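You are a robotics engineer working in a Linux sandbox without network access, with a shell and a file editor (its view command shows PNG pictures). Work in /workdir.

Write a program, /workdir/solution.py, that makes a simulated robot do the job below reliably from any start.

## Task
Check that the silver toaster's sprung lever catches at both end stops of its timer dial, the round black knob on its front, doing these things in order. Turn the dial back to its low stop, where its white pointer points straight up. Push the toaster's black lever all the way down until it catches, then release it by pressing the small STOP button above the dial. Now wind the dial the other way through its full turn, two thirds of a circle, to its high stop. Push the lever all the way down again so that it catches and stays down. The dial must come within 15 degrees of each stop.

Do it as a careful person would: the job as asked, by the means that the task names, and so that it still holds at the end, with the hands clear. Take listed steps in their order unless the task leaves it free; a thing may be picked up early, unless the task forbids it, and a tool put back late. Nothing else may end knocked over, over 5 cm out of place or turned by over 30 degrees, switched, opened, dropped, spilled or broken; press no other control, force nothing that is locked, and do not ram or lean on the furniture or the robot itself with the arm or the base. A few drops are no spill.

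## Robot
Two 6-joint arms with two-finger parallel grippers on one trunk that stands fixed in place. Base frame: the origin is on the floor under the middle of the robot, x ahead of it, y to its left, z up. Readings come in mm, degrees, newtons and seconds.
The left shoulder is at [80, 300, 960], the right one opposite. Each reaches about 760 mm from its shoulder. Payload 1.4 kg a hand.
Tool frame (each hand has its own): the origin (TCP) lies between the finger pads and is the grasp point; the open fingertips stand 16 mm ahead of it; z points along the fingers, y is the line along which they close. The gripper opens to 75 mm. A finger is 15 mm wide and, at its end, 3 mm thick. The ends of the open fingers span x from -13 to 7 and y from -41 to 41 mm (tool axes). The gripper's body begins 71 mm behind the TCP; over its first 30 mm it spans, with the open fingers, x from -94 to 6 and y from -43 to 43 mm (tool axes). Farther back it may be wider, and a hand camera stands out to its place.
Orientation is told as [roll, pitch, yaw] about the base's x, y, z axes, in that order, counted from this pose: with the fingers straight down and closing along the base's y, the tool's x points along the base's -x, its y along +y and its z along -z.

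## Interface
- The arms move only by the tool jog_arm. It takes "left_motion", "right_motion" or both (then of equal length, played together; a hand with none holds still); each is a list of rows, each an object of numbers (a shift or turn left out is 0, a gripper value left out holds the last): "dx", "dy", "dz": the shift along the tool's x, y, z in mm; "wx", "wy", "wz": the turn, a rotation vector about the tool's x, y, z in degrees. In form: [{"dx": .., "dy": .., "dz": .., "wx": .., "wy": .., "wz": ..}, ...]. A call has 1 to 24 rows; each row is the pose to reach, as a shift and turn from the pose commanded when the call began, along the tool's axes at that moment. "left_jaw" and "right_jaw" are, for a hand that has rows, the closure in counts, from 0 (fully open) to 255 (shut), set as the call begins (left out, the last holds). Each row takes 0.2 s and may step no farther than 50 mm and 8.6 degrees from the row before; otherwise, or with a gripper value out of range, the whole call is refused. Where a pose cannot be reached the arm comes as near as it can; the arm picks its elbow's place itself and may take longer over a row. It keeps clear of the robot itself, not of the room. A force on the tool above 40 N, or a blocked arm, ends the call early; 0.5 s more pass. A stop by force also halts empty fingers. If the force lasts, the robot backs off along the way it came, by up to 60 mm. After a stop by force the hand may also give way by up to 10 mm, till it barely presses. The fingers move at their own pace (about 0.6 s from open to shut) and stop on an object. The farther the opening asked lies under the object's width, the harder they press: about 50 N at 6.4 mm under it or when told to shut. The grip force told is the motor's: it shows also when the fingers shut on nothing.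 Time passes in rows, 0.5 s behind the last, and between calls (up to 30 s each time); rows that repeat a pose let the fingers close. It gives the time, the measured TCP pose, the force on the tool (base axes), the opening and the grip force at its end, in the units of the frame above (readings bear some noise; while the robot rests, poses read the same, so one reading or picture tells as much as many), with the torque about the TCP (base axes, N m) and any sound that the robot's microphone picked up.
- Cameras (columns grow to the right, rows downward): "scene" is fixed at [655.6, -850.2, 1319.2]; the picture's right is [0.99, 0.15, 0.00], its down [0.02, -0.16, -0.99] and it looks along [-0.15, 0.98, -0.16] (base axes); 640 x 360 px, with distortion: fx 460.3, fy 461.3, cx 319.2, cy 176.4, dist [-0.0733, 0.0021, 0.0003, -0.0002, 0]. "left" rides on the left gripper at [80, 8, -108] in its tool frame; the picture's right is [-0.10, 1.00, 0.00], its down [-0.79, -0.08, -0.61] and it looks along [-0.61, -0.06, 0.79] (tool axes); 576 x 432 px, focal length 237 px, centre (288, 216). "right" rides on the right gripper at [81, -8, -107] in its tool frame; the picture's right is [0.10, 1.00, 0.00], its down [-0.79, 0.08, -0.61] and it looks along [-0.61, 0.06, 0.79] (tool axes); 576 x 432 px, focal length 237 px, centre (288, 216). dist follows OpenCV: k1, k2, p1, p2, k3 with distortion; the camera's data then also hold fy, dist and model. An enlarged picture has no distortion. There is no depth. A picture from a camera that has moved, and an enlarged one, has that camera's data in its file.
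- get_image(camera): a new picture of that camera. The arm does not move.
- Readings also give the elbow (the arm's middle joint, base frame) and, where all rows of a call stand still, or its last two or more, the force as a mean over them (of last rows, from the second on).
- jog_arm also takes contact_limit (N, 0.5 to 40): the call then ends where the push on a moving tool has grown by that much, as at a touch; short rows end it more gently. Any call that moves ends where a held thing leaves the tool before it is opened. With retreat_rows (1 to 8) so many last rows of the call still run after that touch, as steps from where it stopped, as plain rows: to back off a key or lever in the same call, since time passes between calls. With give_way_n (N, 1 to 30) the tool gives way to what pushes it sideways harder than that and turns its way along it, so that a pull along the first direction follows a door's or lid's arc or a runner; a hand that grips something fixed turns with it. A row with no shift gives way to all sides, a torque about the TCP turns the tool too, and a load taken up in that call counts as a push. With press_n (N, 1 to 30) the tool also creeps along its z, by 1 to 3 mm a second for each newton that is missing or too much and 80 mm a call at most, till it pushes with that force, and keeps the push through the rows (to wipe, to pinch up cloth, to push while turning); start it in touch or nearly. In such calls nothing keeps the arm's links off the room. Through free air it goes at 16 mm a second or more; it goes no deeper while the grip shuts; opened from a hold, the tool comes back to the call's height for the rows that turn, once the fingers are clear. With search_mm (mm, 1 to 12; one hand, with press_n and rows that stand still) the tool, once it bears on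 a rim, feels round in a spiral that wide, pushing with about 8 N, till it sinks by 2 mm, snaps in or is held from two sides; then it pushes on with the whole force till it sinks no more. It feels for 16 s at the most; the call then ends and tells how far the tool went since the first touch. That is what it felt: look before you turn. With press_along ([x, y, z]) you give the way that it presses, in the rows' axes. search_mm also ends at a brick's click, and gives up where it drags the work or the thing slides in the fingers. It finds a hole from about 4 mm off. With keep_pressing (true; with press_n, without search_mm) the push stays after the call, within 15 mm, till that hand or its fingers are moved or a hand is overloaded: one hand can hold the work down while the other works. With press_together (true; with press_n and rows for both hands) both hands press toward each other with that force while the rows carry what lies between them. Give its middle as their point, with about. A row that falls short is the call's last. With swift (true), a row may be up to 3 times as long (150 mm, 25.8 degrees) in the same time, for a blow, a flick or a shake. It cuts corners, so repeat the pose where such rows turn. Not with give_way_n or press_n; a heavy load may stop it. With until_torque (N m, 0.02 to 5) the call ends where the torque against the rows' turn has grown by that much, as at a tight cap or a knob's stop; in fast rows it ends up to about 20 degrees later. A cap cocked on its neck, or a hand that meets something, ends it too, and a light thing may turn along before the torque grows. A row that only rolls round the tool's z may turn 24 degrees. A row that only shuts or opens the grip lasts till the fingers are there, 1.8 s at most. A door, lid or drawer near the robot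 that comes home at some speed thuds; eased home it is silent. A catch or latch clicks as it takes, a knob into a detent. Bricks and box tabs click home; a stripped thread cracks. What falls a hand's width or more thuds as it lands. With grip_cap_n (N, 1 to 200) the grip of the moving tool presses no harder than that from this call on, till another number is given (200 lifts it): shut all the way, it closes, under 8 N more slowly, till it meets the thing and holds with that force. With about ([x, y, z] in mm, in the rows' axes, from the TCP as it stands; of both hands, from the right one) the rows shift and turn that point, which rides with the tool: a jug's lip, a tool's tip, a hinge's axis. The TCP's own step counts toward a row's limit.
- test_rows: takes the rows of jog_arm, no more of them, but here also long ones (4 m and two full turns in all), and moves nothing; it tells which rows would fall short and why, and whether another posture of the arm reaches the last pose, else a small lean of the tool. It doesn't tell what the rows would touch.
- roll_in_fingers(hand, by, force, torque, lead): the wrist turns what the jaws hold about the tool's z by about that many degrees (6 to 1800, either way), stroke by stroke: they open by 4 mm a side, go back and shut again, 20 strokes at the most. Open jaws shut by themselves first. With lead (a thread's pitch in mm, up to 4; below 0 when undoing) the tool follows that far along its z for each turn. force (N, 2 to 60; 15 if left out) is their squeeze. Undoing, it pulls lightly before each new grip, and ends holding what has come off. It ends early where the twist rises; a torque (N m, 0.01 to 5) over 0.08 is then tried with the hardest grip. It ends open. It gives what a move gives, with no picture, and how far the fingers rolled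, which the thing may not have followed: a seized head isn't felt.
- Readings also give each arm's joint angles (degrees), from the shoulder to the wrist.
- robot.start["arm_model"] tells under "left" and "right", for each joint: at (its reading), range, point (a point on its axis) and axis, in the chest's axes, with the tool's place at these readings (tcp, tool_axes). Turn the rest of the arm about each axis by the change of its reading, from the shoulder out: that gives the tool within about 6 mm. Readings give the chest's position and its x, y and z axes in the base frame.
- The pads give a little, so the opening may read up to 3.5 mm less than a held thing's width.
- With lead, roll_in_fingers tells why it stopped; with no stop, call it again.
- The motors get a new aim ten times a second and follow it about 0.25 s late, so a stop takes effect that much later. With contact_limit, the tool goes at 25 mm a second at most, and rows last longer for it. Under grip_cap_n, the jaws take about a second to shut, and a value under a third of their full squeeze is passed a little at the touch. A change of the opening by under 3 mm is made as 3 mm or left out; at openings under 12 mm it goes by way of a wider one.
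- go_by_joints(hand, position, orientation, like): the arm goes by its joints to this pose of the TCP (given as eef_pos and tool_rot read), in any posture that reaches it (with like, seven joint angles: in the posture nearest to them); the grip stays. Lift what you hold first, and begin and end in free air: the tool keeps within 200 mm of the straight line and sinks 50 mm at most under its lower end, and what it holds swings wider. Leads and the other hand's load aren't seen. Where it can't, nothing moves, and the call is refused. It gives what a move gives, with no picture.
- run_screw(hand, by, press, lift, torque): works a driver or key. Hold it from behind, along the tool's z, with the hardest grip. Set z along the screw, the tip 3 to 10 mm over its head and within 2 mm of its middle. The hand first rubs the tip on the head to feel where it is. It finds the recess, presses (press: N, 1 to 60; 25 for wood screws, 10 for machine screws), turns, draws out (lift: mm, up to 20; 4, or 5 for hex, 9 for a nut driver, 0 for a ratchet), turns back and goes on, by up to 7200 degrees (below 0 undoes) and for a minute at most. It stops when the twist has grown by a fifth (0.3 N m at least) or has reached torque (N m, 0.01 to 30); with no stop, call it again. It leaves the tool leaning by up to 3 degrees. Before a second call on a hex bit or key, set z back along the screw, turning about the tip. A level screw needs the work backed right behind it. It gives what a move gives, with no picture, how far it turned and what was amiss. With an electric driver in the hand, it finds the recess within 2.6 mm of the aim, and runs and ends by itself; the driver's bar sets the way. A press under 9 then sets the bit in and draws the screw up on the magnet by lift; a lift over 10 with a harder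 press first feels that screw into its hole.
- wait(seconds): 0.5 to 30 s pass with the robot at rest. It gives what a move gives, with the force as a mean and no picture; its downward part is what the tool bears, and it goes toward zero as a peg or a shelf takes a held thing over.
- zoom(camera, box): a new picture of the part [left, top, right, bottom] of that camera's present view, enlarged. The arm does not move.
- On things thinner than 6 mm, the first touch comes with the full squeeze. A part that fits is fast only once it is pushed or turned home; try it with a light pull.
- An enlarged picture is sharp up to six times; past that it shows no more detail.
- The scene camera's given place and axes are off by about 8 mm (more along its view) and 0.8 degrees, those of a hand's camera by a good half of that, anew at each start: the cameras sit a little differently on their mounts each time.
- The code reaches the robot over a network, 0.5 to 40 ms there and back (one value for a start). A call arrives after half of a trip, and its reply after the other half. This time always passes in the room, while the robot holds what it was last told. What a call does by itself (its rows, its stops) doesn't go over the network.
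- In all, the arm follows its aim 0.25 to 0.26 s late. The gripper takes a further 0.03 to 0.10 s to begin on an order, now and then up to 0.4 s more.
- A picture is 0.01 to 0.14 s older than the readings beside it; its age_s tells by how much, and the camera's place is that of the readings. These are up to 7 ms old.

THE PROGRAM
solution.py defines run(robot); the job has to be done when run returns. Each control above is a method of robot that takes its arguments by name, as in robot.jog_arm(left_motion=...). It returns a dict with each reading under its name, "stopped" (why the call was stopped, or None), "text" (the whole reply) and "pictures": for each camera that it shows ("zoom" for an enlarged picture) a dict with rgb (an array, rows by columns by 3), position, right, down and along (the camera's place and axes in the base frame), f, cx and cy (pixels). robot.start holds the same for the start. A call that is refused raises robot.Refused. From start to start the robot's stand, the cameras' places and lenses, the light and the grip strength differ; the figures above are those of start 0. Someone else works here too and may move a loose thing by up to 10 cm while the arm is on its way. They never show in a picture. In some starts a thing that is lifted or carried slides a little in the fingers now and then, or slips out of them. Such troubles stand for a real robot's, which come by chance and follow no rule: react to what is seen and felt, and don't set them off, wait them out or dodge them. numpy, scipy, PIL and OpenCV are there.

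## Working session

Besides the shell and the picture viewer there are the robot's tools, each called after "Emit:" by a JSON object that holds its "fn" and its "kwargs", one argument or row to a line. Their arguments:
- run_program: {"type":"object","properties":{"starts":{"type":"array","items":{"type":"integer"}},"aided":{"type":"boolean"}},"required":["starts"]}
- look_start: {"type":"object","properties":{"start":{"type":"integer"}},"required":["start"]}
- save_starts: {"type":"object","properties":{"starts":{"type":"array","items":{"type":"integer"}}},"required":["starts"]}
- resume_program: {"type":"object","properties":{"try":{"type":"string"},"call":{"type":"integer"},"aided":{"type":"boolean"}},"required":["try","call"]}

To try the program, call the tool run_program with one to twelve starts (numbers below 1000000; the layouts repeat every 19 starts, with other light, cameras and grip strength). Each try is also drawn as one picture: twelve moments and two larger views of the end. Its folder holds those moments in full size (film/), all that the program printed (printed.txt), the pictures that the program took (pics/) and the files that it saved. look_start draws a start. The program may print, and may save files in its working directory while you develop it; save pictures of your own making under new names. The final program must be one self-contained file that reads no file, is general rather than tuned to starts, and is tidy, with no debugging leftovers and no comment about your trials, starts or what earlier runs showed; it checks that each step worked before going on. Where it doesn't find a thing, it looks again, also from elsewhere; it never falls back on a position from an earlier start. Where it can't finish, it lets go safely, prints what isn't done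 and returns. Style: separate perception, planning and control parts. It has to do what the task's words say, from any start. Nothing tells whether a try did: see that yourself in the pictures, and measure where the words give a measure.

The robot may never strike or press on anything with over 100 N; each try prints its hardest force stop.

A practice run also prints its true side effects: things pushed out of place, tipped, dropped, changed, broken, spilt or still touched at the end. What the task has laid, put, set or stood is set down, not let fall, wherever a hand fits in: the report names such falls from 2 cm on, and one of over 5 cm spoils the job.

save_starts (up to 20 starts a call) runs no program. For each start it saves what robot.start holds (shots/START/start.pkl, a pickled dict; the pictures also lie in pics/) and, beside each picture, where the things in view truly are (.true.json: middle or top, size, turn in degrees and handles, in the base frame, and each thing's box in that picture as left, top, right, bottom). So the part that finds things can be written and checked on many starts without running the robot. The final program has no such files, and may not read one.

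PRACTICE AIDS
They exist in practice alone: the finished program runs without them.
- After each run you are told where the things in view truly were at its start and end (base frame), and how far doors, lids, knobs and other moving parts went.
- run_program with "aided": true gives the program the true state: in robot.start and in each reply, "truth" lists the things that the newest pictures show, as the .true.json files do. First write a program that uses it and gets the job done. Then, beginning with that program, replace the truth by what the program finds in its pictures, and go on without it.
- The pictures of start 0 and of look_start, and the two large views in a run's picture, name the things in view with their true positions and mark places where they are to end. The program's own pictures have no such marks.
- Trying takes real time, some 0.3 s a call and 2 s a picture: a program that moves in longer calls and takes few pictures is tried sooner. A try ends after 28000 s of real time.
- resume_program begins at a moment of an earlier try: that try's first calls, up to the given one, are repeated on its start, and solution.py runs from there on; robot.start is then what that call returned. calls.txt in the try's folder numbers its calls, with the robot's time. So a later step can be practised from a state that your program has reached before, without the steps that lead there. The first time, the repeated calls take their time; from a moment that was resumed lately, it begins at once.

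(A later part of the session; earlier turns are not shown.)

View /workdir/pics/sheet0.png

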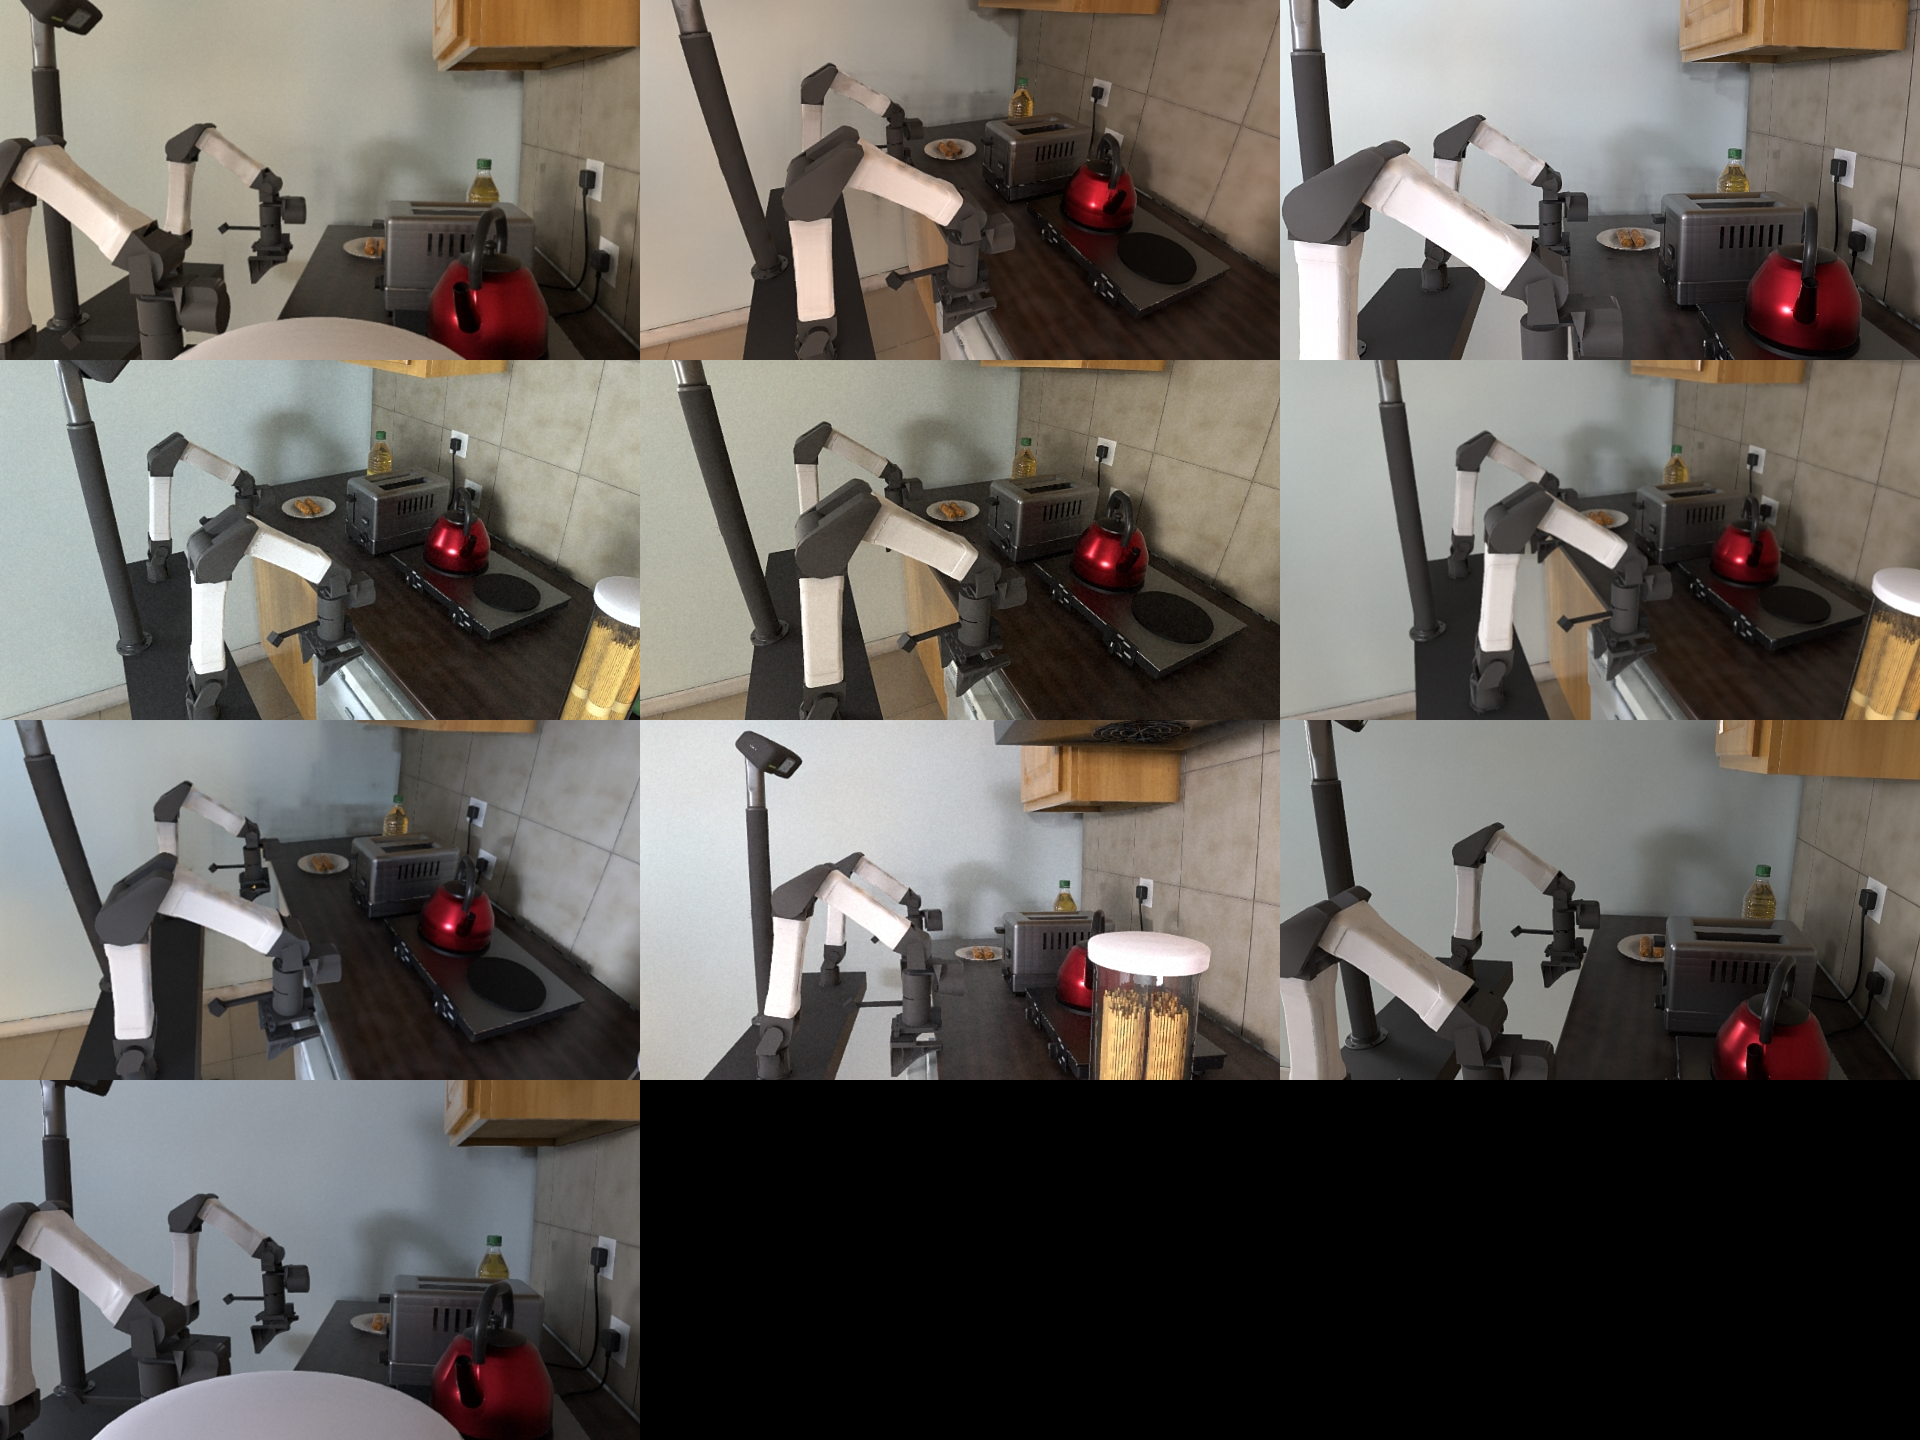

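View /workdir/pics/sheet10.png

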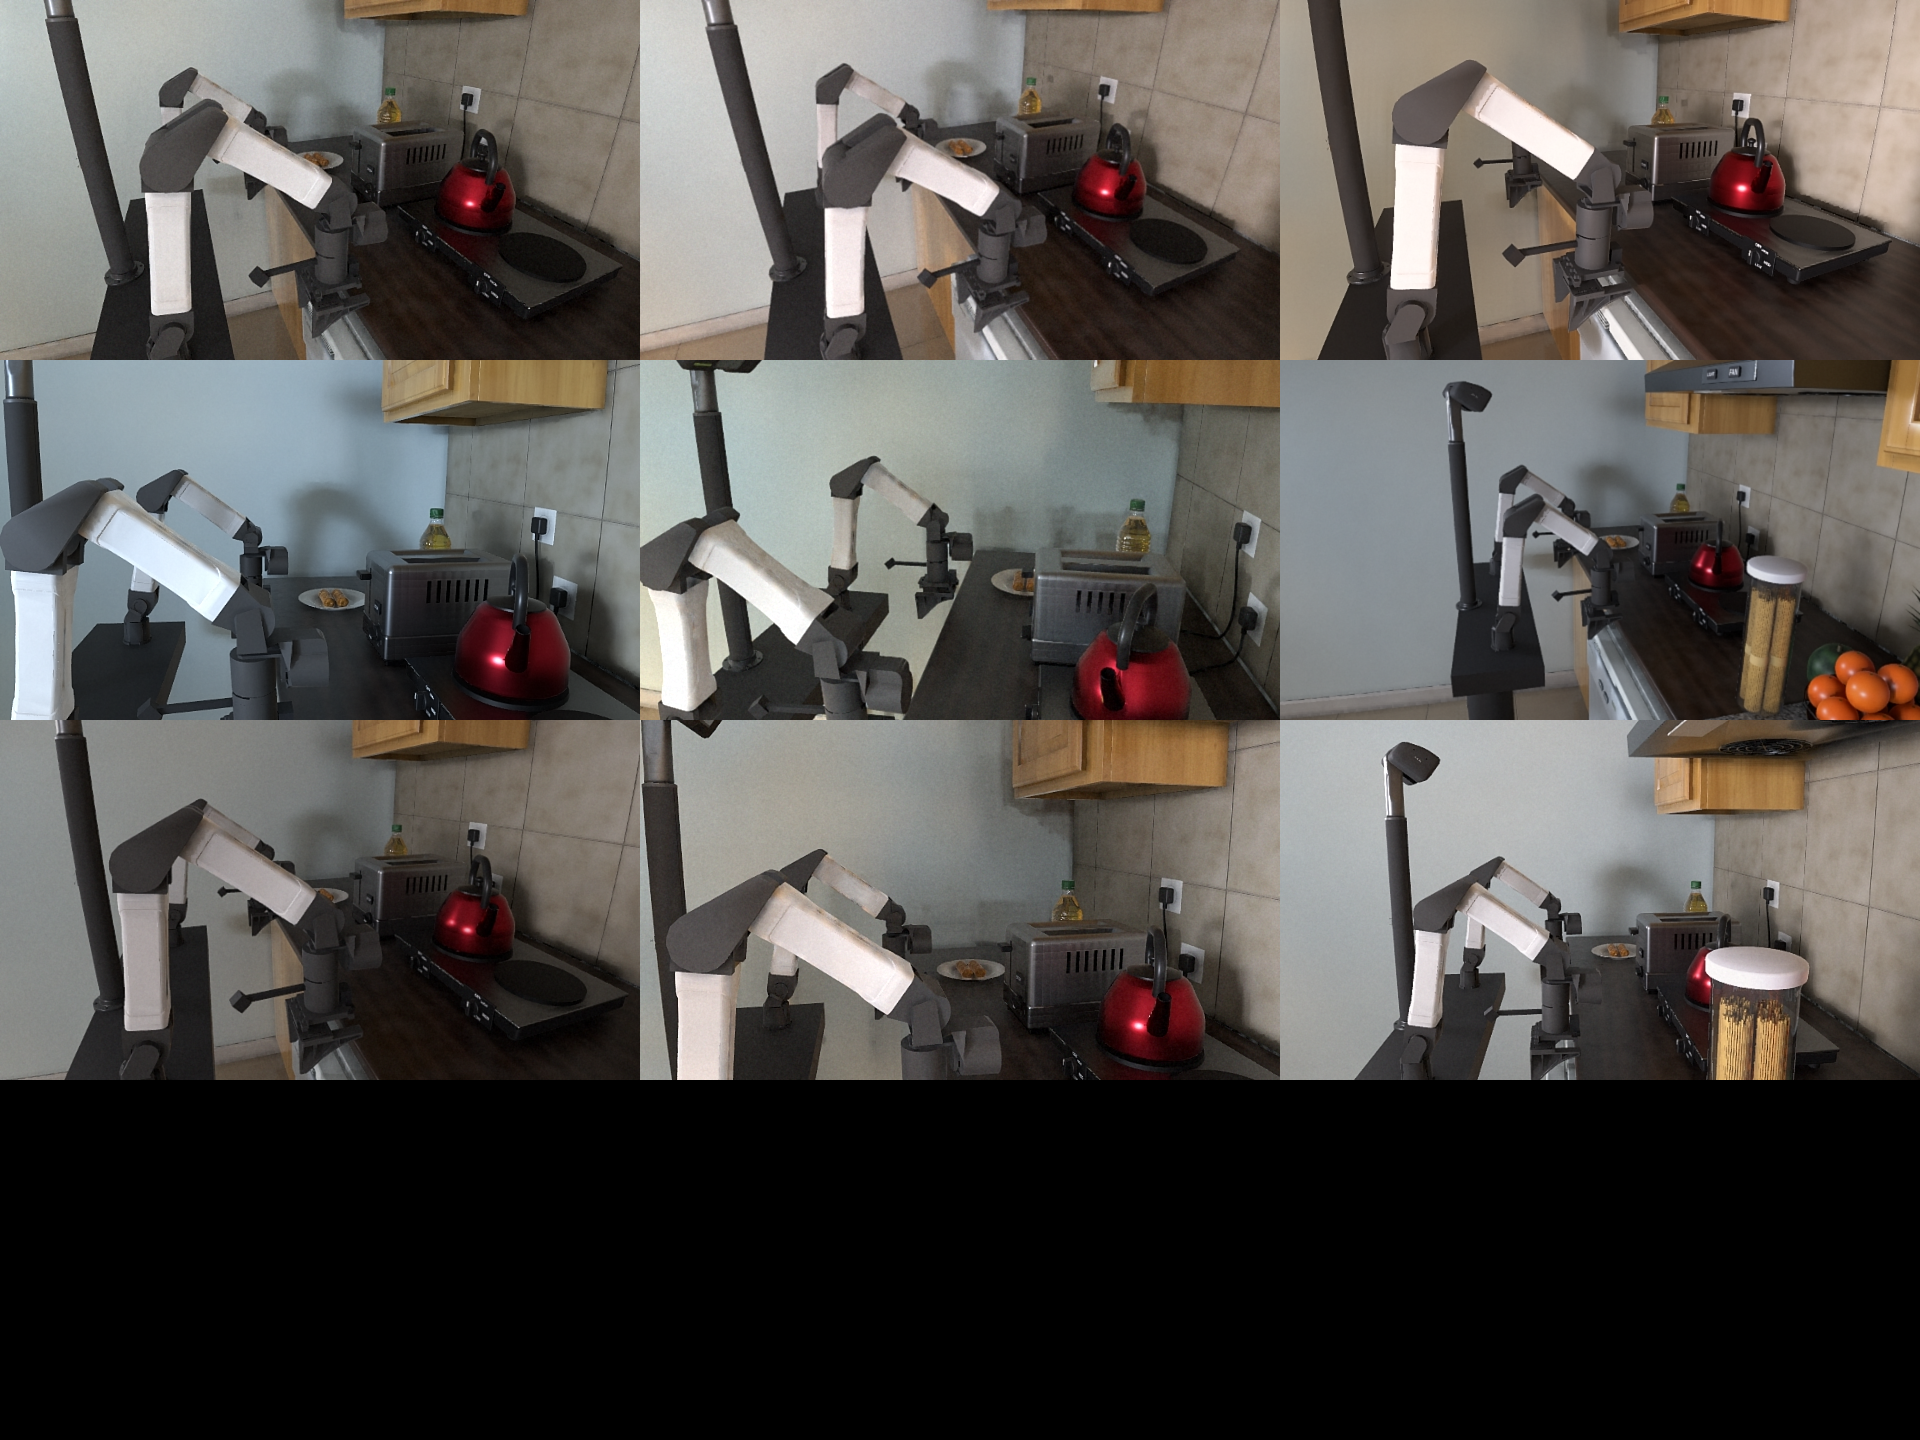

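```bash
mkdir -p /workdir/dev; cd /workdir; cat > dev/kin.py <<'EOF'
import numpy as np, pickle
from scipy.spatial.transform import Rotation as Rot
from scipy.optimize import least_squares
R0=np.diag([-1.,1,-1])
def rpy2R(r): return Rot.from_euler('xyz',r,degrees=True).as_matrix()@R0
def R2rpy(R): return Rot.from_matrix(R@R0).as_euler('xyz',degrees=True)
def rot(v): return Rot.from_rotvec(np.array(v,float),degrees=True).as_matrix()
class Arm:
    def __init__(s,start,hand):
        m=start['arm_model'][hand]; s.m=m
        s.idx=[0,1,3,4,5,6]
        s.at=np.array(m['at'])[s.idx]; s.rng=np.array(m['range'])[s.idx]
        s.pt=np.array(m['point'])[s.idx]+[0,0,960]; s.ax=np.array(m['axis'])[s.idx]
        s.tcp=np.array(m['tcp'])+[0,0,960]; s.R=np.array(m['tool_axes']).T
    def fk(s,q,all=False):
        R=np.eye(3); t=np.zeros(3); P=[]
        for i in range(6):
            P.append(R@s.pt[i]+t)
            r=rot(s.ax[i]/np.linalg.norm(s.ax[i])*(q[i]-s.at[i]))
            t=t+R@(s.pt[i]-r@s.pt[i]); R=R@r
        if all: return R@s.tcp+t,R@s.R,np.array(P)
        return R@s.tcp+t,R@s.R
    def ik(s,p,R,q0=None):
        def f(q):
            a,b=s.fk(q)
            return np.r_[a-p,3*Rot.from_matrix(b@R.T).as_rotvec(degrees=True)]
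        r=least_squares(f,s.at if q0 is None else q0,bounds=(s.rng[:,0],s.rng[:,1]))
        return r.x,np.linalg.norm(r.fun)
if __name__=='__main__':
    st=pickle.load(open('shots/0/start.pkl','rb'))
    np.set_printoptions(precision=0,suppress=True)
    for hand in ['left','right']:
        a=Arm(st,hand)
        for dial in [(636,47,971),(586,-3,971)]:
            for tilt in [15,25]:
                print(hand,dial,tilt)
                for phi in range(-90,91,30):
                    R=rot([phi,0,0])@rpy2R([0,-(90-tilt),0])
                    q,e=a.ik(np.array(dial),R)
                    P=a.fk(q,True)[2]
                    print('   ',phi,q,round(e,1),P[2],P[3],P[4])
EOF
python3 dev/kin.py
```

```text
left (636, 47, 971) 15
    -90 [ 21.  45. 104. -58.  96.  90.] 0.0 [ 251.  225. 1148.] [418. 159. 971.] [ 487.  132. 1011.]
    -60 [ 23.  38. 101. -41. 100.  62.] 0.0 [ 228.  229. 1168.] [ 419.  149. 1023.] [ 492.  119. 1053.]
    -30 [ 26.  36.  93. -26. 108.  35.] 0.0 [ 219.  222. 1172.] [ 422.  122. 1062.] [ 495.   86. 1083.]
    0 [ 31.  40.  84. -16. 120.   9.] 0.0 [ 222.  204. 1164.] [ 426.   83. 1078.] [ 497.   41. 1094.]
    30 [ 35.  46.  76. -14. 131. -19.] 0.0 [ 231.  181. 1145.] [ 429.   45. 1067.] [ 496.   -2. 1083.]
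    60 [ 37.  53.  72. -23. 140. -52.] 0.0 [ 243.  160. 1120.] [ 429.   17. 1029.] [ 493.  -32. 1052.]
    90 [ 38.  60.  72. -42. 143. -90.] 0.0 [ 255.  145. 1091.] [429.   8. 971.] [ 487.  -38. 1011.]
left (636, 47, 971) 25
    -90 [ 18.  46. 101. -57.  83.  90.] 0.0 [ 259.  236. 1144.] [433. 180. 971.] [ 504.  157. 1011.]
    -60 [ 20.  38.  97. -32.  88.  62.] 0.0 [ 231.  239. 1169.] [ 436.  167. 1042.] [ 512.  140. 1065.]
    -30 [ 24.  37.  85. -10. 100.  37.] 0.0 [ 222.  228. 1172.] [ 441.  130. 1094.] [ 517.   96. 1103.]
    0 [ 30.  42.  71.   5. 117.  14.] 0.0 [ 231.  203. 1156.] [ 447.   79. 1116.] [ 520.   38. 1116.]
    30 [ 35.  51.  58.  12. 134. -10.] 0.0 [ 245.  172. 1126.] [ 451.   28. 1104.] [ 520.  -19. 1100.]
    60 [ 38.  59.  53.   1. 148. -42.] 0.0 [ 254.  147. 1095.] [ 450.   -6. 1056.] [ 516.  -58. 1062.]
    90 [ 39.  67.  57. -35. 154. -90.] 0.0 [ 264.  133. 1061.] [447. -16. 971.] [ 504.  -63. 1011.]
left (586, -3, 971) 15
    -90 [ 30.  41. 111. -62. 105.  90.] 0.0 [ 227.  203. 1159.] [373. 119. 971.] [ 437.   82. 1011.]
    -60 [ 31.  34. 107. -44. 108.  63.] 0.0 [ 204.  213. 1178.] [ 374.  109. 1024.] [ 441.   68. 1053.]
    -30 [ 35.  33.  99. -27. 116.  37.] 0.0 [ 194.  207. 1182.] [ 378.   80. 1064.] [ 445.   34. 1083.]
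    0 [ 39.  37.  88. -16. 127.  12.] 0.0 [ 199.  188. 1171.] [ 382.   41. 1081.] [ 447.  -11. 1094.]
    30 [ 43.  44.  79. -13. 138. -16.] 0.0 [ 209.  163. 1151.] [ 385.    1. 1070.] [ 447.  -55. 1082.]
    60 [ 45.  52.  74. -21. 147. -49.] 0.0 [ 220.  140. 1124.] [ 386.  -26. 1032.] [ 444.  -84. 1052.]
    90 [ 46.  59.  74. -43. 151. -90.] 0.0 [ 232.  123. 1094.] [385. -35. 971.] [ 437.  -88. 1011.]
left (586, -3, 971) 25
    -90 [ 26.  42. 110. -62.  91.  90.] 0.0 [ 235.  214. 1158.] [387. 140. 971.] [ 454.  107. 1011.]
    -60 [ 28.  33. 105. -35.  96.  64.] 0.0 [ 204.  224. 1182.] [ 390.  126. 1042.] [ 461.   88. 1065.]
    -30 [ 32.  32.  92. -12. 108.  40.] 0.0 [ 196.  214. 1183.] [ 396.   88. 1095.] [ 467.   44. 1103.]
    0 [ 38.  39.  76.   6. 124.  18.] 0.0 [ 207.  187. 1166.] [ 403.   36. 1119.] [ 470.  -15. 1115.]
    30 [ 42.  49.  60.  16. 140.  -5.] 0.0 [ 223.  152. 1132.] [ 409.  -17. 1108.] [ 471.  -73. 1099.]
    60 [ 45.  59.  53.   8. 154. -36.] 0.0 [ 233.  125. 1097.] [ 408.  -52. 1062.] [ 468. -112. 1061.]
    90 [ 46.  67.  59. -35. 161. -90.] 0.0 [ 241.  110. 1064.] [403. -60. 971.] [ 454. -113. 1011.]
right (636, 47, 971) 15
    -90 [ 45.  83.  25. -18. 150. -90.] 0.0 [258. -99. 991.] [435.  80. 971.] [ 487.  133. 1010.]
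    -60 [ 45.  75.  27.   1. 147. -49.] 0.0 [ 256. -106. 1026.] [ 436.   71. 1031.] [ 493.  128. 1052.]
    -30 [ 42.  64.  42.   4. 138. -16.] 0.0 [ 249. -127. 1078.] [ 435.   43. 1070.] [ 497.   99. 1082.]
    0 [ 39.  53.  59.  -3. 128.  12.] 0.0 [ 239. -154. 1119.] [ 432.    3. 1081.] [ 497.   55. 1094.]
    30 [ 35.  47.  75. -17. 117.  38.] 0.0 [ 233. -177. 1141.] [ 428.  -37. 1064.] [ 495.   10. 1083.]
    60 [ 33.  46.  86. -34. 109.  63.] 0.0 [ 237. -186. 1143.] [ 425.  -67. 1024.] [ 491.  -24. 1053.]
    90 [ 31.  51.  90. -51. 106.  90.] 0.0 [ 253. -182. 1125.] [424. -77. 971.] [ 487.  -39. 1011.]
right (636, 47, 971) 25
    -90 [ 46.  89.  14. -13. 156. -90.] 19.2 [258. -97. 965.] [434.  84. 970.] [ 486.  136. 1010.]
    -60 [ 45.  81.  14.  15. 151. -44.] 20.7 [ 259. -102. 1002.] [ 436.   73. 1041.] [ 495.  132. 1054.]
    -30 [ 42.  75.  14.  31. 138.  -8.] 13.1 [ 264. -116. 1029.] [ 445.   47. 1095.] [ 507.  103. 1093.]
    0 [ 38.  60.  37.  23. 124.  18.] 0.0 [ 256. -147. 1091.] [ 454.    8. 1119.] [ 520.   59. 1115.]
    30 [ 33.  47.  66.  -1. 109.  40.] 0.0 [ 239. -182. 1138.] [ 447.  -46. 1095.] [ 517.    0. 1103.]
    60 [ 30.  45.  83. -26.  97.  64.] 0.0 [ 241. -197. 1145.] [ 441.  -84. 1042.] [ 511.  -44. 1065.]
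    90 [ 28.  52.  89. -51.  93.  90.] 0.0 [ 261. -193. 1123.] [439. -98. 971.] [ 504.  -63. 1011.]
right (586, -3, 971) 15
    -90 [ 45.  58.  76. -44. 150. -90.] 0.0 [ 232. -125. 1098.] [385.  30. 971.] [ 437.   83. 1010.]
    -60 [ 45.  51.  76. -23. 147. -49.] 0.0 [ 219. -143. 1128.] [ 386.   21. 1031.] [ 443.   78. 1052.]
    -30 [ 42.  43.  80. -14. 138. -16.] 0.0 [ 208. -166. 1153.] [ 385.   -7. 1070.] [ 447.   49. 1082.]
    0 [ 38.  36.  89. -17. 127.  12.] 0.0 [ 198. -191. 1173.] [ 382.  -46. 1080.] [ 447.    5. 1094.]
    30 [ 34.  32. 100. -28. 116.  37.] 0.0 [ 193. -210. 1183.] [ 377.  -86. 1064.] [ 445.  -40. 1083.]
    60 [ 31.  34. 108. -44. 107.  63.] 0.0 [ 203. -215. 1180.] [ 374. -114. 1024.] [ 441.  -74. 1053.]
    90 [ 29.  41. 112. -62. 104.  90.] 0.0 [ 227. -206. 1161.] [ 372. -125.  971.] [ 437.  -89. 1011.]
right (586, -3, 971) 25
    -90 [ 46.  66.  61. -37. 161. -90.] 0.0 [ 241. -113. 1069.] [402.  54. 971.] [ 454.  107. 1010.]
    -60 [ 45.  57.  56.   6. 154. -36.] 0.0 [ 232. -129. 1102.] [ 408.   47. 1062.] [ 467.  106. 1061.]
    -30 [ 42.  48.  62.  14. 140.  -5.] 0.0 [ 221. -156. 1136.] [ 408.   11. 1108.] [ 471.   67. 1099.]
    0 [ 37.  38.  77.   5. 123.  18.] 0.0 [ 205. -190. 1168.] [ 403.  -41. 1118.] [ 470.    9. 1115.]
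    30 [ 32.  32.  93. -12. 107.  39.] 0.0 [ 195. -217. 1185.] [ 396.  -94. 1095.] [ 467.  -50. 1103.]
    60 [ 27.  32. 105. -36.  95.  63.] 0.0 [ 203. -227. 1183.] [ 390. -131. 1042.] [ 461.  -95. 1065.]
    90 [ 25.  41. 111. -62.  90.  90.] 0.0 [ 235. -217. 1159.] [ 387. -145.  971.] [ 454. -113. 1011.]
```

```bash
cd /workdir; cat > solution.py <<'EOF'
import numpy as np, pickle
from scipy.spatial.transform import Rotation as Rot
R0=np.diag([-1.,1,-1])
def rpy2R(r): return Rot.from_euler('xyz',r,degrees=True).as_matrix()@R0
def R2rpy(R): return Rot.from_matrix(R@R0).as_euler('xyz',degrees=True)
def rot(v): return Rot.from_rotvec(np.array(v,float),degrees=True).as_matrix()
LOG=[]
def run(robot):
    st=[robot.start]
    def note(r,tag=''):
        st[0]=r; LOG.append((tag,r))
        print(tag,r['time'] if 'time' in r else None,r.get('stopped'),r.get('left_eef_pos'),r.get('left_tool_rot'),r.get('left_ft_force'),r.get('left_finger_gap'),list(r.get('pictures',{}).keys()))
        return r
    def move(p,R,**kw):
        p0=np.array(st[0]['left_eef_pos']);Rc=rpy2R(st[0]['left_tool_rot'])
        d=Rc.T@(np.array(p)-p0); w=Rot.from_matrix(Rc.T@R).as_rotvec(degrees=True)
        n=int(max(np.linalg.norm(d)/25,np.linalg.norm(w)/6))+1
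        rows=[dict(zip(['dx','dy','dz','wx','wy','wz'],map(float,np.r_[d,w]*(i+1)/n))) for i in range(n)]
        return note(robot.jog_arm(left_motion=rows,**kw),'move')
    move([290,300,1040],rpy2R([0,0,0]))
    print(st[0]['text'])
    move([440,100,1050],rpy2R([0,-53,0]))
    r=robot.get_image(camera='left'); print(r['text']); print(r.keys()); LOG.append(('img',r))
    r=robot.zoom(camera='left',box=[168,90,408,270]); print(r['text']); LOG.append(('zoom',r))
    move([540,80,1020],rpy2R([0,-53,0]))
    r=robot.zoom(camera='left',box=[144,60,432,276]); LOG.append(('zoom',r))
    r=robot.zoom(camera='scene',box=[200,120,440,330]); LOG.append(('zoom',r))
    move([570,47,990],rpy2R([0,-63,0]))
    r=robot.zoom(camera='left',box=[144,108,432,324]); LOG.append(('zoom',r))
    r=robot.zoom(camera='scene',box=[240,160,420,330]); LOG.append(('zoom',r))
    move([570,47,990],rpy2R([0,-63,0]),left_jaw=255)
    note(robot.wait(seconds=1))
    r=robot.zoom(camera='left',box=[144,108,432,324]); LOG.append(('zoom',r))
    r=robot.zoom(camera='scene',box=[240,160,420,330]); LOG.append(('zoom',r))
    pickle.dump(LOG,open('log.pkl','wb'))
EOF
```

```text
(no output)
```

Emit:
{"fn": "run_program", "kwargs": {
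  "starts": [0],
  "aided": true
}}

```text
start 0: the program ran to its end; ended at 10 s after 14 calls; force stops 0; side effects: none; picture: runs/003_start0/film.png
truly, at the start (base frame, mm): browning dial middle [642.0, 47.0, 971.0], turned to 100.0 degrees (shut 0.0, open 240.0); toaster lever middle [734.0, 103.0, 1054.0], slid to -0.0 (shut 0.0, open 55.0); toaster cancel button middle [645.0, 47.0, 1026.0], slid to -0.0 (shut 0.0, open 2.0); dishwasher power button middle [375.0, -349.0, 752.0], slid to -0.0 (shut 0.0, open 2.0); dishwasher start button middle [375.0, -409.0, 752.0], slid to -0.0 (shut 0.0, open 2.0); dishwasher program dial middle [373.0, -582.0, 762.0], turned to -0.0 degrees (shut 0.0, open 240.0); leftover egg roll middle [609.0, 420.0, 934.0], turned -90.0 degrees; side plate middle [630.0, 420.0, 924.0], turned -90.0 degrees; leftover egg roll middle [647.0, 420.0, 934.0], turned -90.0 degrees; dishwasher door middle [403.0, -434.0, 496.0], turned to -0.0 degrees (shut 0.0, open 88.0)
truly, at the end (base frame, mm): browning dial middle [642.0, 47.0, 971.0], turned to 100.0 degrees (shut 0.0, open 240.0); toaster lever middle [734.0, 103.0, 1054.0], slid to -0.0 (shut 0.0, open 55.0); toaster cancel button middle [645.0, 47.0, 1026.0], slid to -0.0 (shut 0.0, open 2.0); dishwasher power button middle [375.0, -349.0, 752.0], slid to -0.0 (shut 0.0, open 2.0); dishwasher start button middle [375.0, -409.0, 752.0], slid to -0.0 (shut 0.0, open 2.0); toaster middle [790.0, 92.0, 1016.0], turned -90.0 degrees; left hot plate knob middle [657.0, -175.0, 944.0], turned to 0.0 degrees (shut 0.0, open 165.0); dishwasher program dial middle [373.0, -582.0, 762.0], turned to -0.0 degrees (shut 0.0, open 240.0); red kettle middle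 [794.0, -195.0, 1075.0], turned -28.0 degrees; kettle lid middle [805.0, -175.0, 1112.0], turned -28.0 degrees; leftover egg roll middle [609.0, 420.0, 934.0], turned -90.0 degrees; side plate middle [630.0, 420.0, 924.0], turned -90.0 degrees; hot plate middle [804.0, -255.0, 943.0], turned -90.0 degrees; leftover egg roll middle [647.0, 420.0, 934.0], turned -90.0 degrees; dishwasher door middle [403.0, -434.0, 496.0], turned to -0.0 degrees (shut 0.0, open 88.0); hot plate cord middle [999.0, 4.0, 927.0]
truly, parts that move: browning dial turns from 0 (shut) to 240 (open) degrees: 100 at the start, 100 to 100 on the way, 100 at the end; toaster lever slides from 0 (shut) to 55 (open) mm: -0 at the start, -0 to -0 on the way, -0 at the end; toaster cancel button slides from 0 (shut) to 2 (open) mm: -0 at the start, -0 to -0 on the way, -0 at the end; dishwasher power button slides from 0 (shut) to 2 (open) mm: -0 at the start, -0 to -0 on the way, -0 at the end; dishwasher start button slides from 0 (shut) to 2 (open) mm: -0 at the start, -0 to -0 on the way, -0 at the end; dishwasher program dial turns from 0 (shut) to 240 (open) degrees: -0 at the start, -0 to -0 on the way, -0 at the end; dishwasher door turns from 0 (shut) to 88 (open) degrees: -0 at the start, -0 to -0 on the way, -0 at the end; left hot plate knob turns from 0 (shut) to 165 (open) degrees: 0 at the start, 0 to 0 on the way, 0 at the end
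move 2.0 None [289.8, 301.3, 1031.6] [0.0, 0.4, 0.0] [-1.8, -0.3, -2.4] 74.9 []
time: 2.0
left_eef_pos: [289.8, 301.3, 1031.6]
left_tool_rot: [0.0, 0.4, 0.0]
left_ft_force: [-1.8, -0.3, -2.4]
left_ft_torque: [0.06, -0.03, 0.04]
left_finger_gap: 74.9
left_grip_force: 0.0
left_joint angles: [-0.2, 1.6, 0.0, 91.3, 87.5, 90.0, -0.2]
left_elbow: [86.8, 300.0, 1224.1]
left hand out of reach, approached as far as the arm can: row 7 (row 7: joint 4 at its end (1 is at the shoulder); short by 6.0 mm and 0.0 degrees)
right_eef_pos: [306.4, -300.0, 884.4]
right_tool_rot: [0.3, -0.1, 0.0]
right_ft_force: [0.5, 0.0, 0.0]
right_ft_torque: [-0.01, 0.0, -0.03]
right_finger_gap: 74.9
right_grip_force: 0.0
right_joint angles: [-0.2, 8.0, 0.0, 118.3, 53.6, 89.7, -0.2]
right_elbow: [117.0, -299.8, 1221.2]
left joints allow a turn about the tool's z of: [90.0, -90.0]
chest position: [-0.2, -0.1, 960.1]
chest axes: [[1.0, 0.0, 0.0], [0.0, 1.0, 0.0], [0.0, 0.0, 1.0]]
move 4.7 None [440.5, 98.0, 1057.9] [-1.3, -53.5, 0.9] [-2.6, 2.6, 0.1] 74.9 []
taken
dict_keys(['stopped', 'text', 'taken', 'truth', 'pictures'])
2.40 times; it has an f, cx and cy of its own
move 6.3 None [535.3, 82.7, 1016.1] [1.2, -52.7, -0.5] [-7.2, 4.0, -2.3] 74.9 []
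move 7.4 None [574.9, 46.4, 996.7] [-1.5, -63.4, 1.0] [-3.0, 3.5, 0.9] 74.9 []
move 8.7 None [571.7, 46.7, 988.4] [0.1, -63.3, -0.1] [-0.6, 0.1, 0.9] 0.0 []
 10.2 None [571.6, 46.7, 988.3] [0.1, -63.3, -0.1] [0.3, 0.3, 1.3] 0.0 []
```

```bash
cd /workdir; ls -R runs/003_start0; cat runs/003_start0/calls.txt | cut -c1-200
```

```text
runs/003_start0:
calls.txt
film
film.png
log.pkl
pics
printed.txt
solution.py

runs/003_start0/film:
00_0s.png
01_0s.png
02_0s.png
03_6s.png
04_6s.png
05_6s.png
06_6s.png
07_6s.png
08_6s.png
09_10s.png
10_10s.png
11_10s.png

runs/003_start0/pics:
000_left.json
000_left.png
000_right.json
000_right.png
000_scene.json
000_scene.png
003_left.json
003_left.png
004_zoom.json
004_zoom.png
007_zoom.json
007_zoom.png
008_zoom.json
008_zoom.png
010_zoom.json
010_zoom.png
011_zoom.json
011_zoom.png
014_zoom.json
014_zoom.png
015_zoom.json
015_zoom.png
1 2.0 s jog_arm
2 4.7 s jog_arm
3 4.7 s get_image
4 4.7 s zoom
5 6.3 s jog_arm
6 6.3 s zoom
7 6.3 s zoom
8 7.4 s jog_arm
9 7.5 s zoom
10 7.5 s zoom
11 8.7 s jog_arm
12 10.2 s wait
13 10.2 s zoom
14 10.3 s zoom
```

View /workdir/runs/003_start0/film.png

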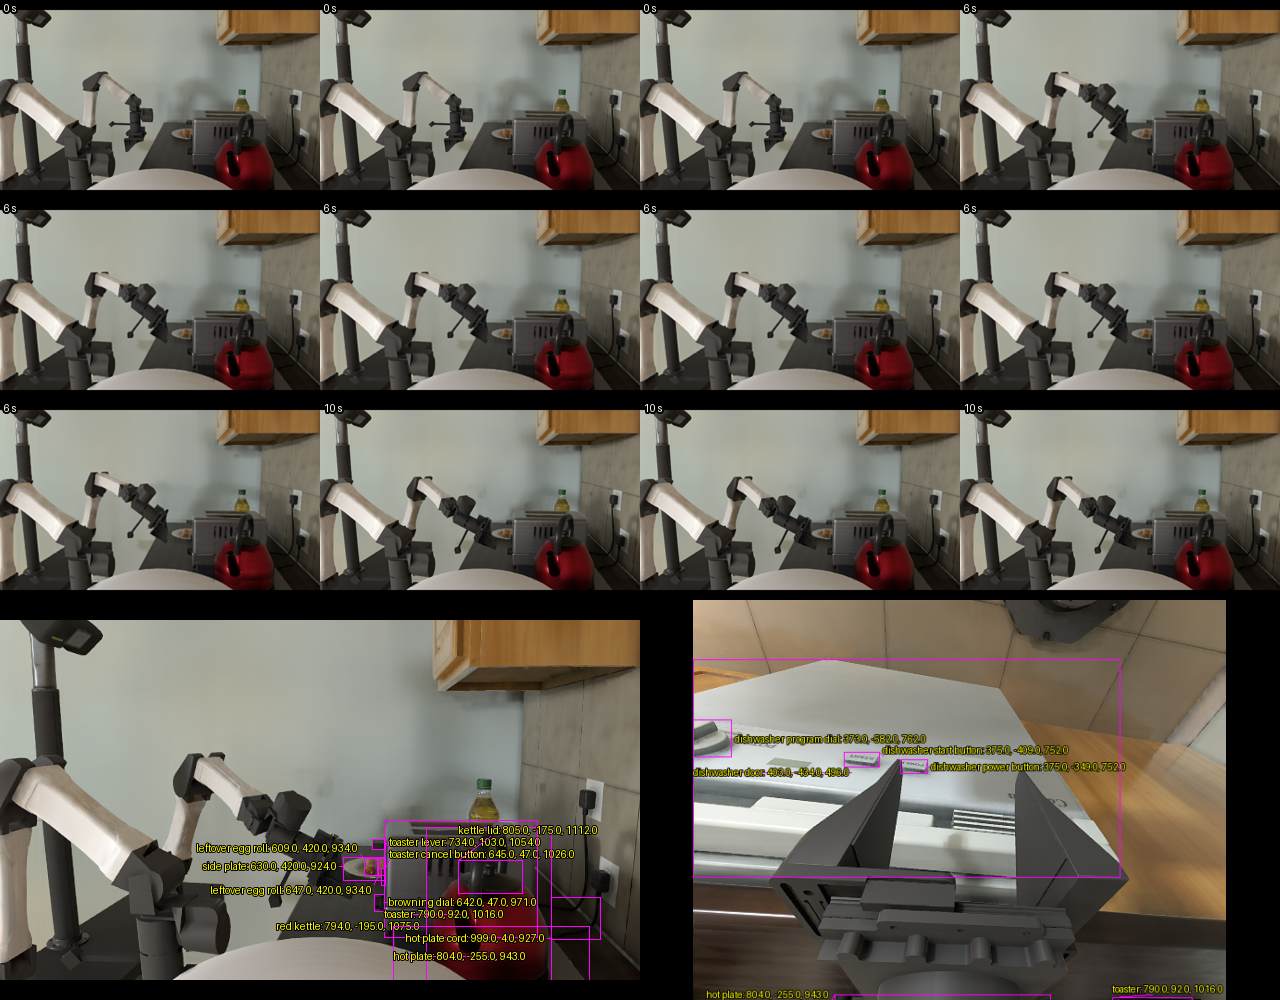

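```bash
cd /workdir; cat > dev/sheet.py <<'EOF'
import sys,numpy as np
from PIL import Image,ImageDraw
out=sys.argv[1]; cols=int(sys.argv[2]); sc=float(sys.argv[3]); fs=sys.argv[4:]
ims=[Image.open(f).convert('RGB') for f in fs]
ims=[i.resize((int(i.width*sc),int(i.height*sc)),Image.LANCZOS) for i in ims]
w=max(i.width for i in ims);h=max(i.height for i in ims)
S=Image.new('RGB',(w*cols,h*((len(ims)+cols-1)//cols)))
for k,(i,f) in enumerate(zip(ims,fs)):
    ImageDraw.Draw(i).text((3,3),'/'.join(f.split('/')[-3:]),fill=(255,255,0))
    S.paste(i,(k%cols*w,k//cols*h))
S.save(out)
EOF
cd runs/003_start0/pics; python3 -c "
from PIL import Image;import glob
for f in sorted(glob.glob('*.png')): print(f,Image.open(f).size)"; cat 004_zoom.json 003_left.json; python3 /workdir/dev/sheet.py /workdir/pics/s.png 2 1 003_left.png 004_zoom.png 007_zoom.png 008_zoom.png;  python3 /workdir/dev/sheet.py /workdir/pics/s2.png 2 1 010_zoom.png 011_zoom.png 014_zoom.png 015_zoom.png
```

```text
000_left.png (576, 432)
000_right.png (576, 432)
000_scene.png (640, 360)
003_left.png (576, 432)
004_zoom.png (576, 432)
007_zoom.png (576, 432)
008_zoom.png (640, 358)
010_zoom.png (576, 432)
011_zoom.png (640, 358)
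014_zoom.png (576, 432)
015_zoom.png (640, 358)
{"position": [306.4, 105.7, 1058.4], "right": [0.0591, 0.9961, 0.0655], "down": [-0.0243, -0.0642, 0.9977], "along": [0.9979, -0.0606, 0.0205], "f": 569.1, "cx": 288.0, "cy": 302.4, "age_s": 0.026}{"position": [306.4, 105.7, 1058.4], "right": [0.0591, 0.9961, 0.0656], "down": [-0.0243, -0.0642, 0.9977], "along": [0.9979, -0.0605, 0.0205], "f": 237.1, "cx": 288.0, "cy": 216.0, "age_s": 0.03}
```

View /workdir/pics/s.png

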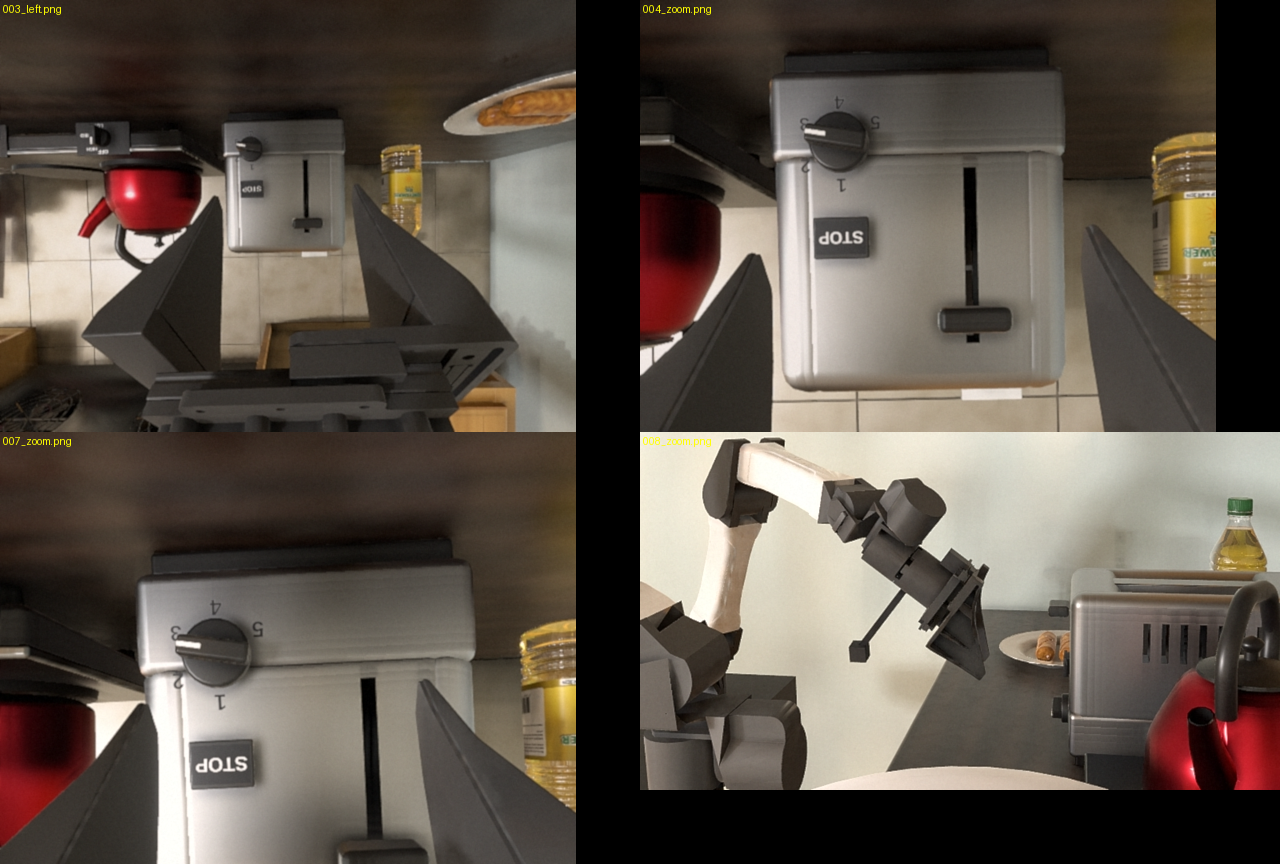

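View /workdir/pics/s2.png

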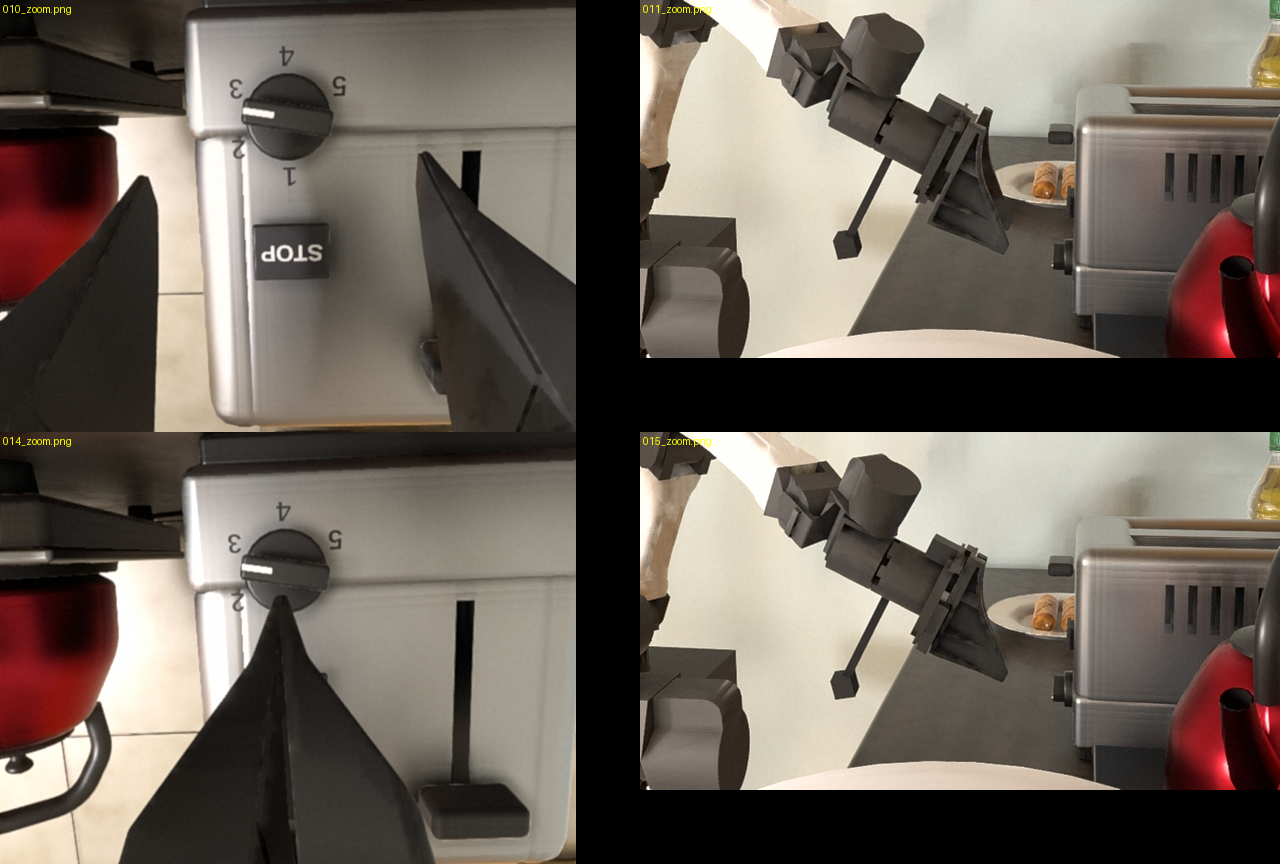

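```bash
cd /workdir; cat > dev/common.py <<'EOF'
import numpy as np, pickle
from scipy.spatial.transform import Rotation as Rot
R0=np.diag([-1.,1,-1])
def rpy2R(r): return Rot.from_euler('xyz',r,degrees=True).as_matrix()@R0
def R2rpy(R): return Rot.from_matrix(R@R0).as_euler('xyz',degrees=True)
def rot(v): return Rot.from_rotvec(np.array(v,float),degrees=True).as_matrix()
LOG=[]
class H:
    def __init__(s,robot):
        s.robot=robot; s.r=robot.start
        s.p=np.array(s.r['left_eef_pos']); s.R=rpy2R(s.r['left_tool_rot'])
    def note(s,r,tag=''):
        s.r=r; LOG.append((tag,r,s.p.copy(),s.R.copy()))
        print(tag,r['time'],r.get('stopped'),'cmd',s.p.round(1),'err',(np.array(r['left_eef_pos'])-s.p).round(1),Rot.from_matrix(rpy2R(r['left_tool_rot'])@s.R.T).as_rotvec(degrees=True).round(1),'F',r.get('left_ft_force'),r['left_ft_torque'],r.get('left_finger_gap'),[l for l in r['text'].split('\n') if ': [' not in l and not l.startswith(('time','left_f','right_','left_g'))])
        return r
    def move(s,p,R=None,step=25,**kw):
        R=s.R if R is None else R
        p=np.array(p,float)
        d=s.R.T@(p-s.p); w=Rot.from_matrix(s.R.T@R).as_rotvec(degrees=True)
        n=min(24,int(max(np.linalg.norm(d)/step,np.linalg.norm(w)/6))+1)
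        rows=[dict(zip(['dx','dy','dz','wx','wy','wz'],map(float,np.r_[d,w]*(i+1)/n))) for i in range(n)]
        s.p,s.R=p,R
        return s.note(s.robot.jog_arm(left_motion=rows,**kw),'move')
    def go(s,p,R):
        s.p,s.R=np.array(p,float),R
        return s.note(s.robot.go_by_joints(hand='left',position=list(map(float,p)),orientation=list(map(float,R2rpy(R)))),'go')
    def zoom(s,cam,box):
        r=s.robot.zoom(camera=cam,box=box); LOG.append(('zoom'+cam,r,s.r,None)); return r
    def img(s,cam):
        r=s.robot.get_image(camera=cam); LOG.append(('img'+cam,r,s.r,None)); return r
EOF
cat dev/common.py > solution.py; cat >> solution.py <<'EOF'
def run(robot):
    h=H(robot)
    h.move([290,300,1000],rpy2R([0,-10,0]))
    h.move([350,250,1050],rpy2R([0,-53,0]))
    h.go([480,100,1030],rpy2R([0,-53,0]))
    h.zoom('left',[168,100,408,280])
    h.zoom('scene',[330,245,436,305]); h.zoom('scene',[330,200,436,260])
    h.move([540,90,1020],rpy2R([0,-53,0]))
    h.zoom('left',[144,90,432,306])
    h.move([540,130,1020],rpy2R([0,-53,-25]))
    h.zoom('left',[144,90,432,306])
    h.move([540,60,1020],rpy2R([0,-53,25]))
    h.zoom('left',[144,90,432,306])
    h.move([540,90,1040],rpy2R([0,-35,0]))
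    h.zoom('left',[144,90,432,306])
    h.move([560,90,1010],rpy2R([0,-70,0]))
    h.zoom('left',[144,90,432,306])
    h.move([590,47,1010],rpy2R([0,-65,0]))
    h.zoom('left',[192,130,384,274])
    h.move([590,47,1010],left_jaw=255)
    h.zoom('scene',[300,225,406,285])
    h.move([590,47,1010],left_jaw=0)
    for ax in range(3):
        for k in [1]*7+[-1]*10+[1]*3:
            d=np.zeros(3); d[ax]=-2*k if ax==0 else 2*k
            h.move(h.p+d)
    h.move([580,47,985])
    for phi in [-20,-40,-60,-40,-20,0,20,40,60,40,20,0]:
        h.move([580,47,985],rot([phi,0,0])@rpy2R([0,-65,0]))
        h.zoom('left',[144,90,432,306])
    pickle.dump(LOG,open('log.pkl','wb'))
EOF
```

```text
(no output)
```

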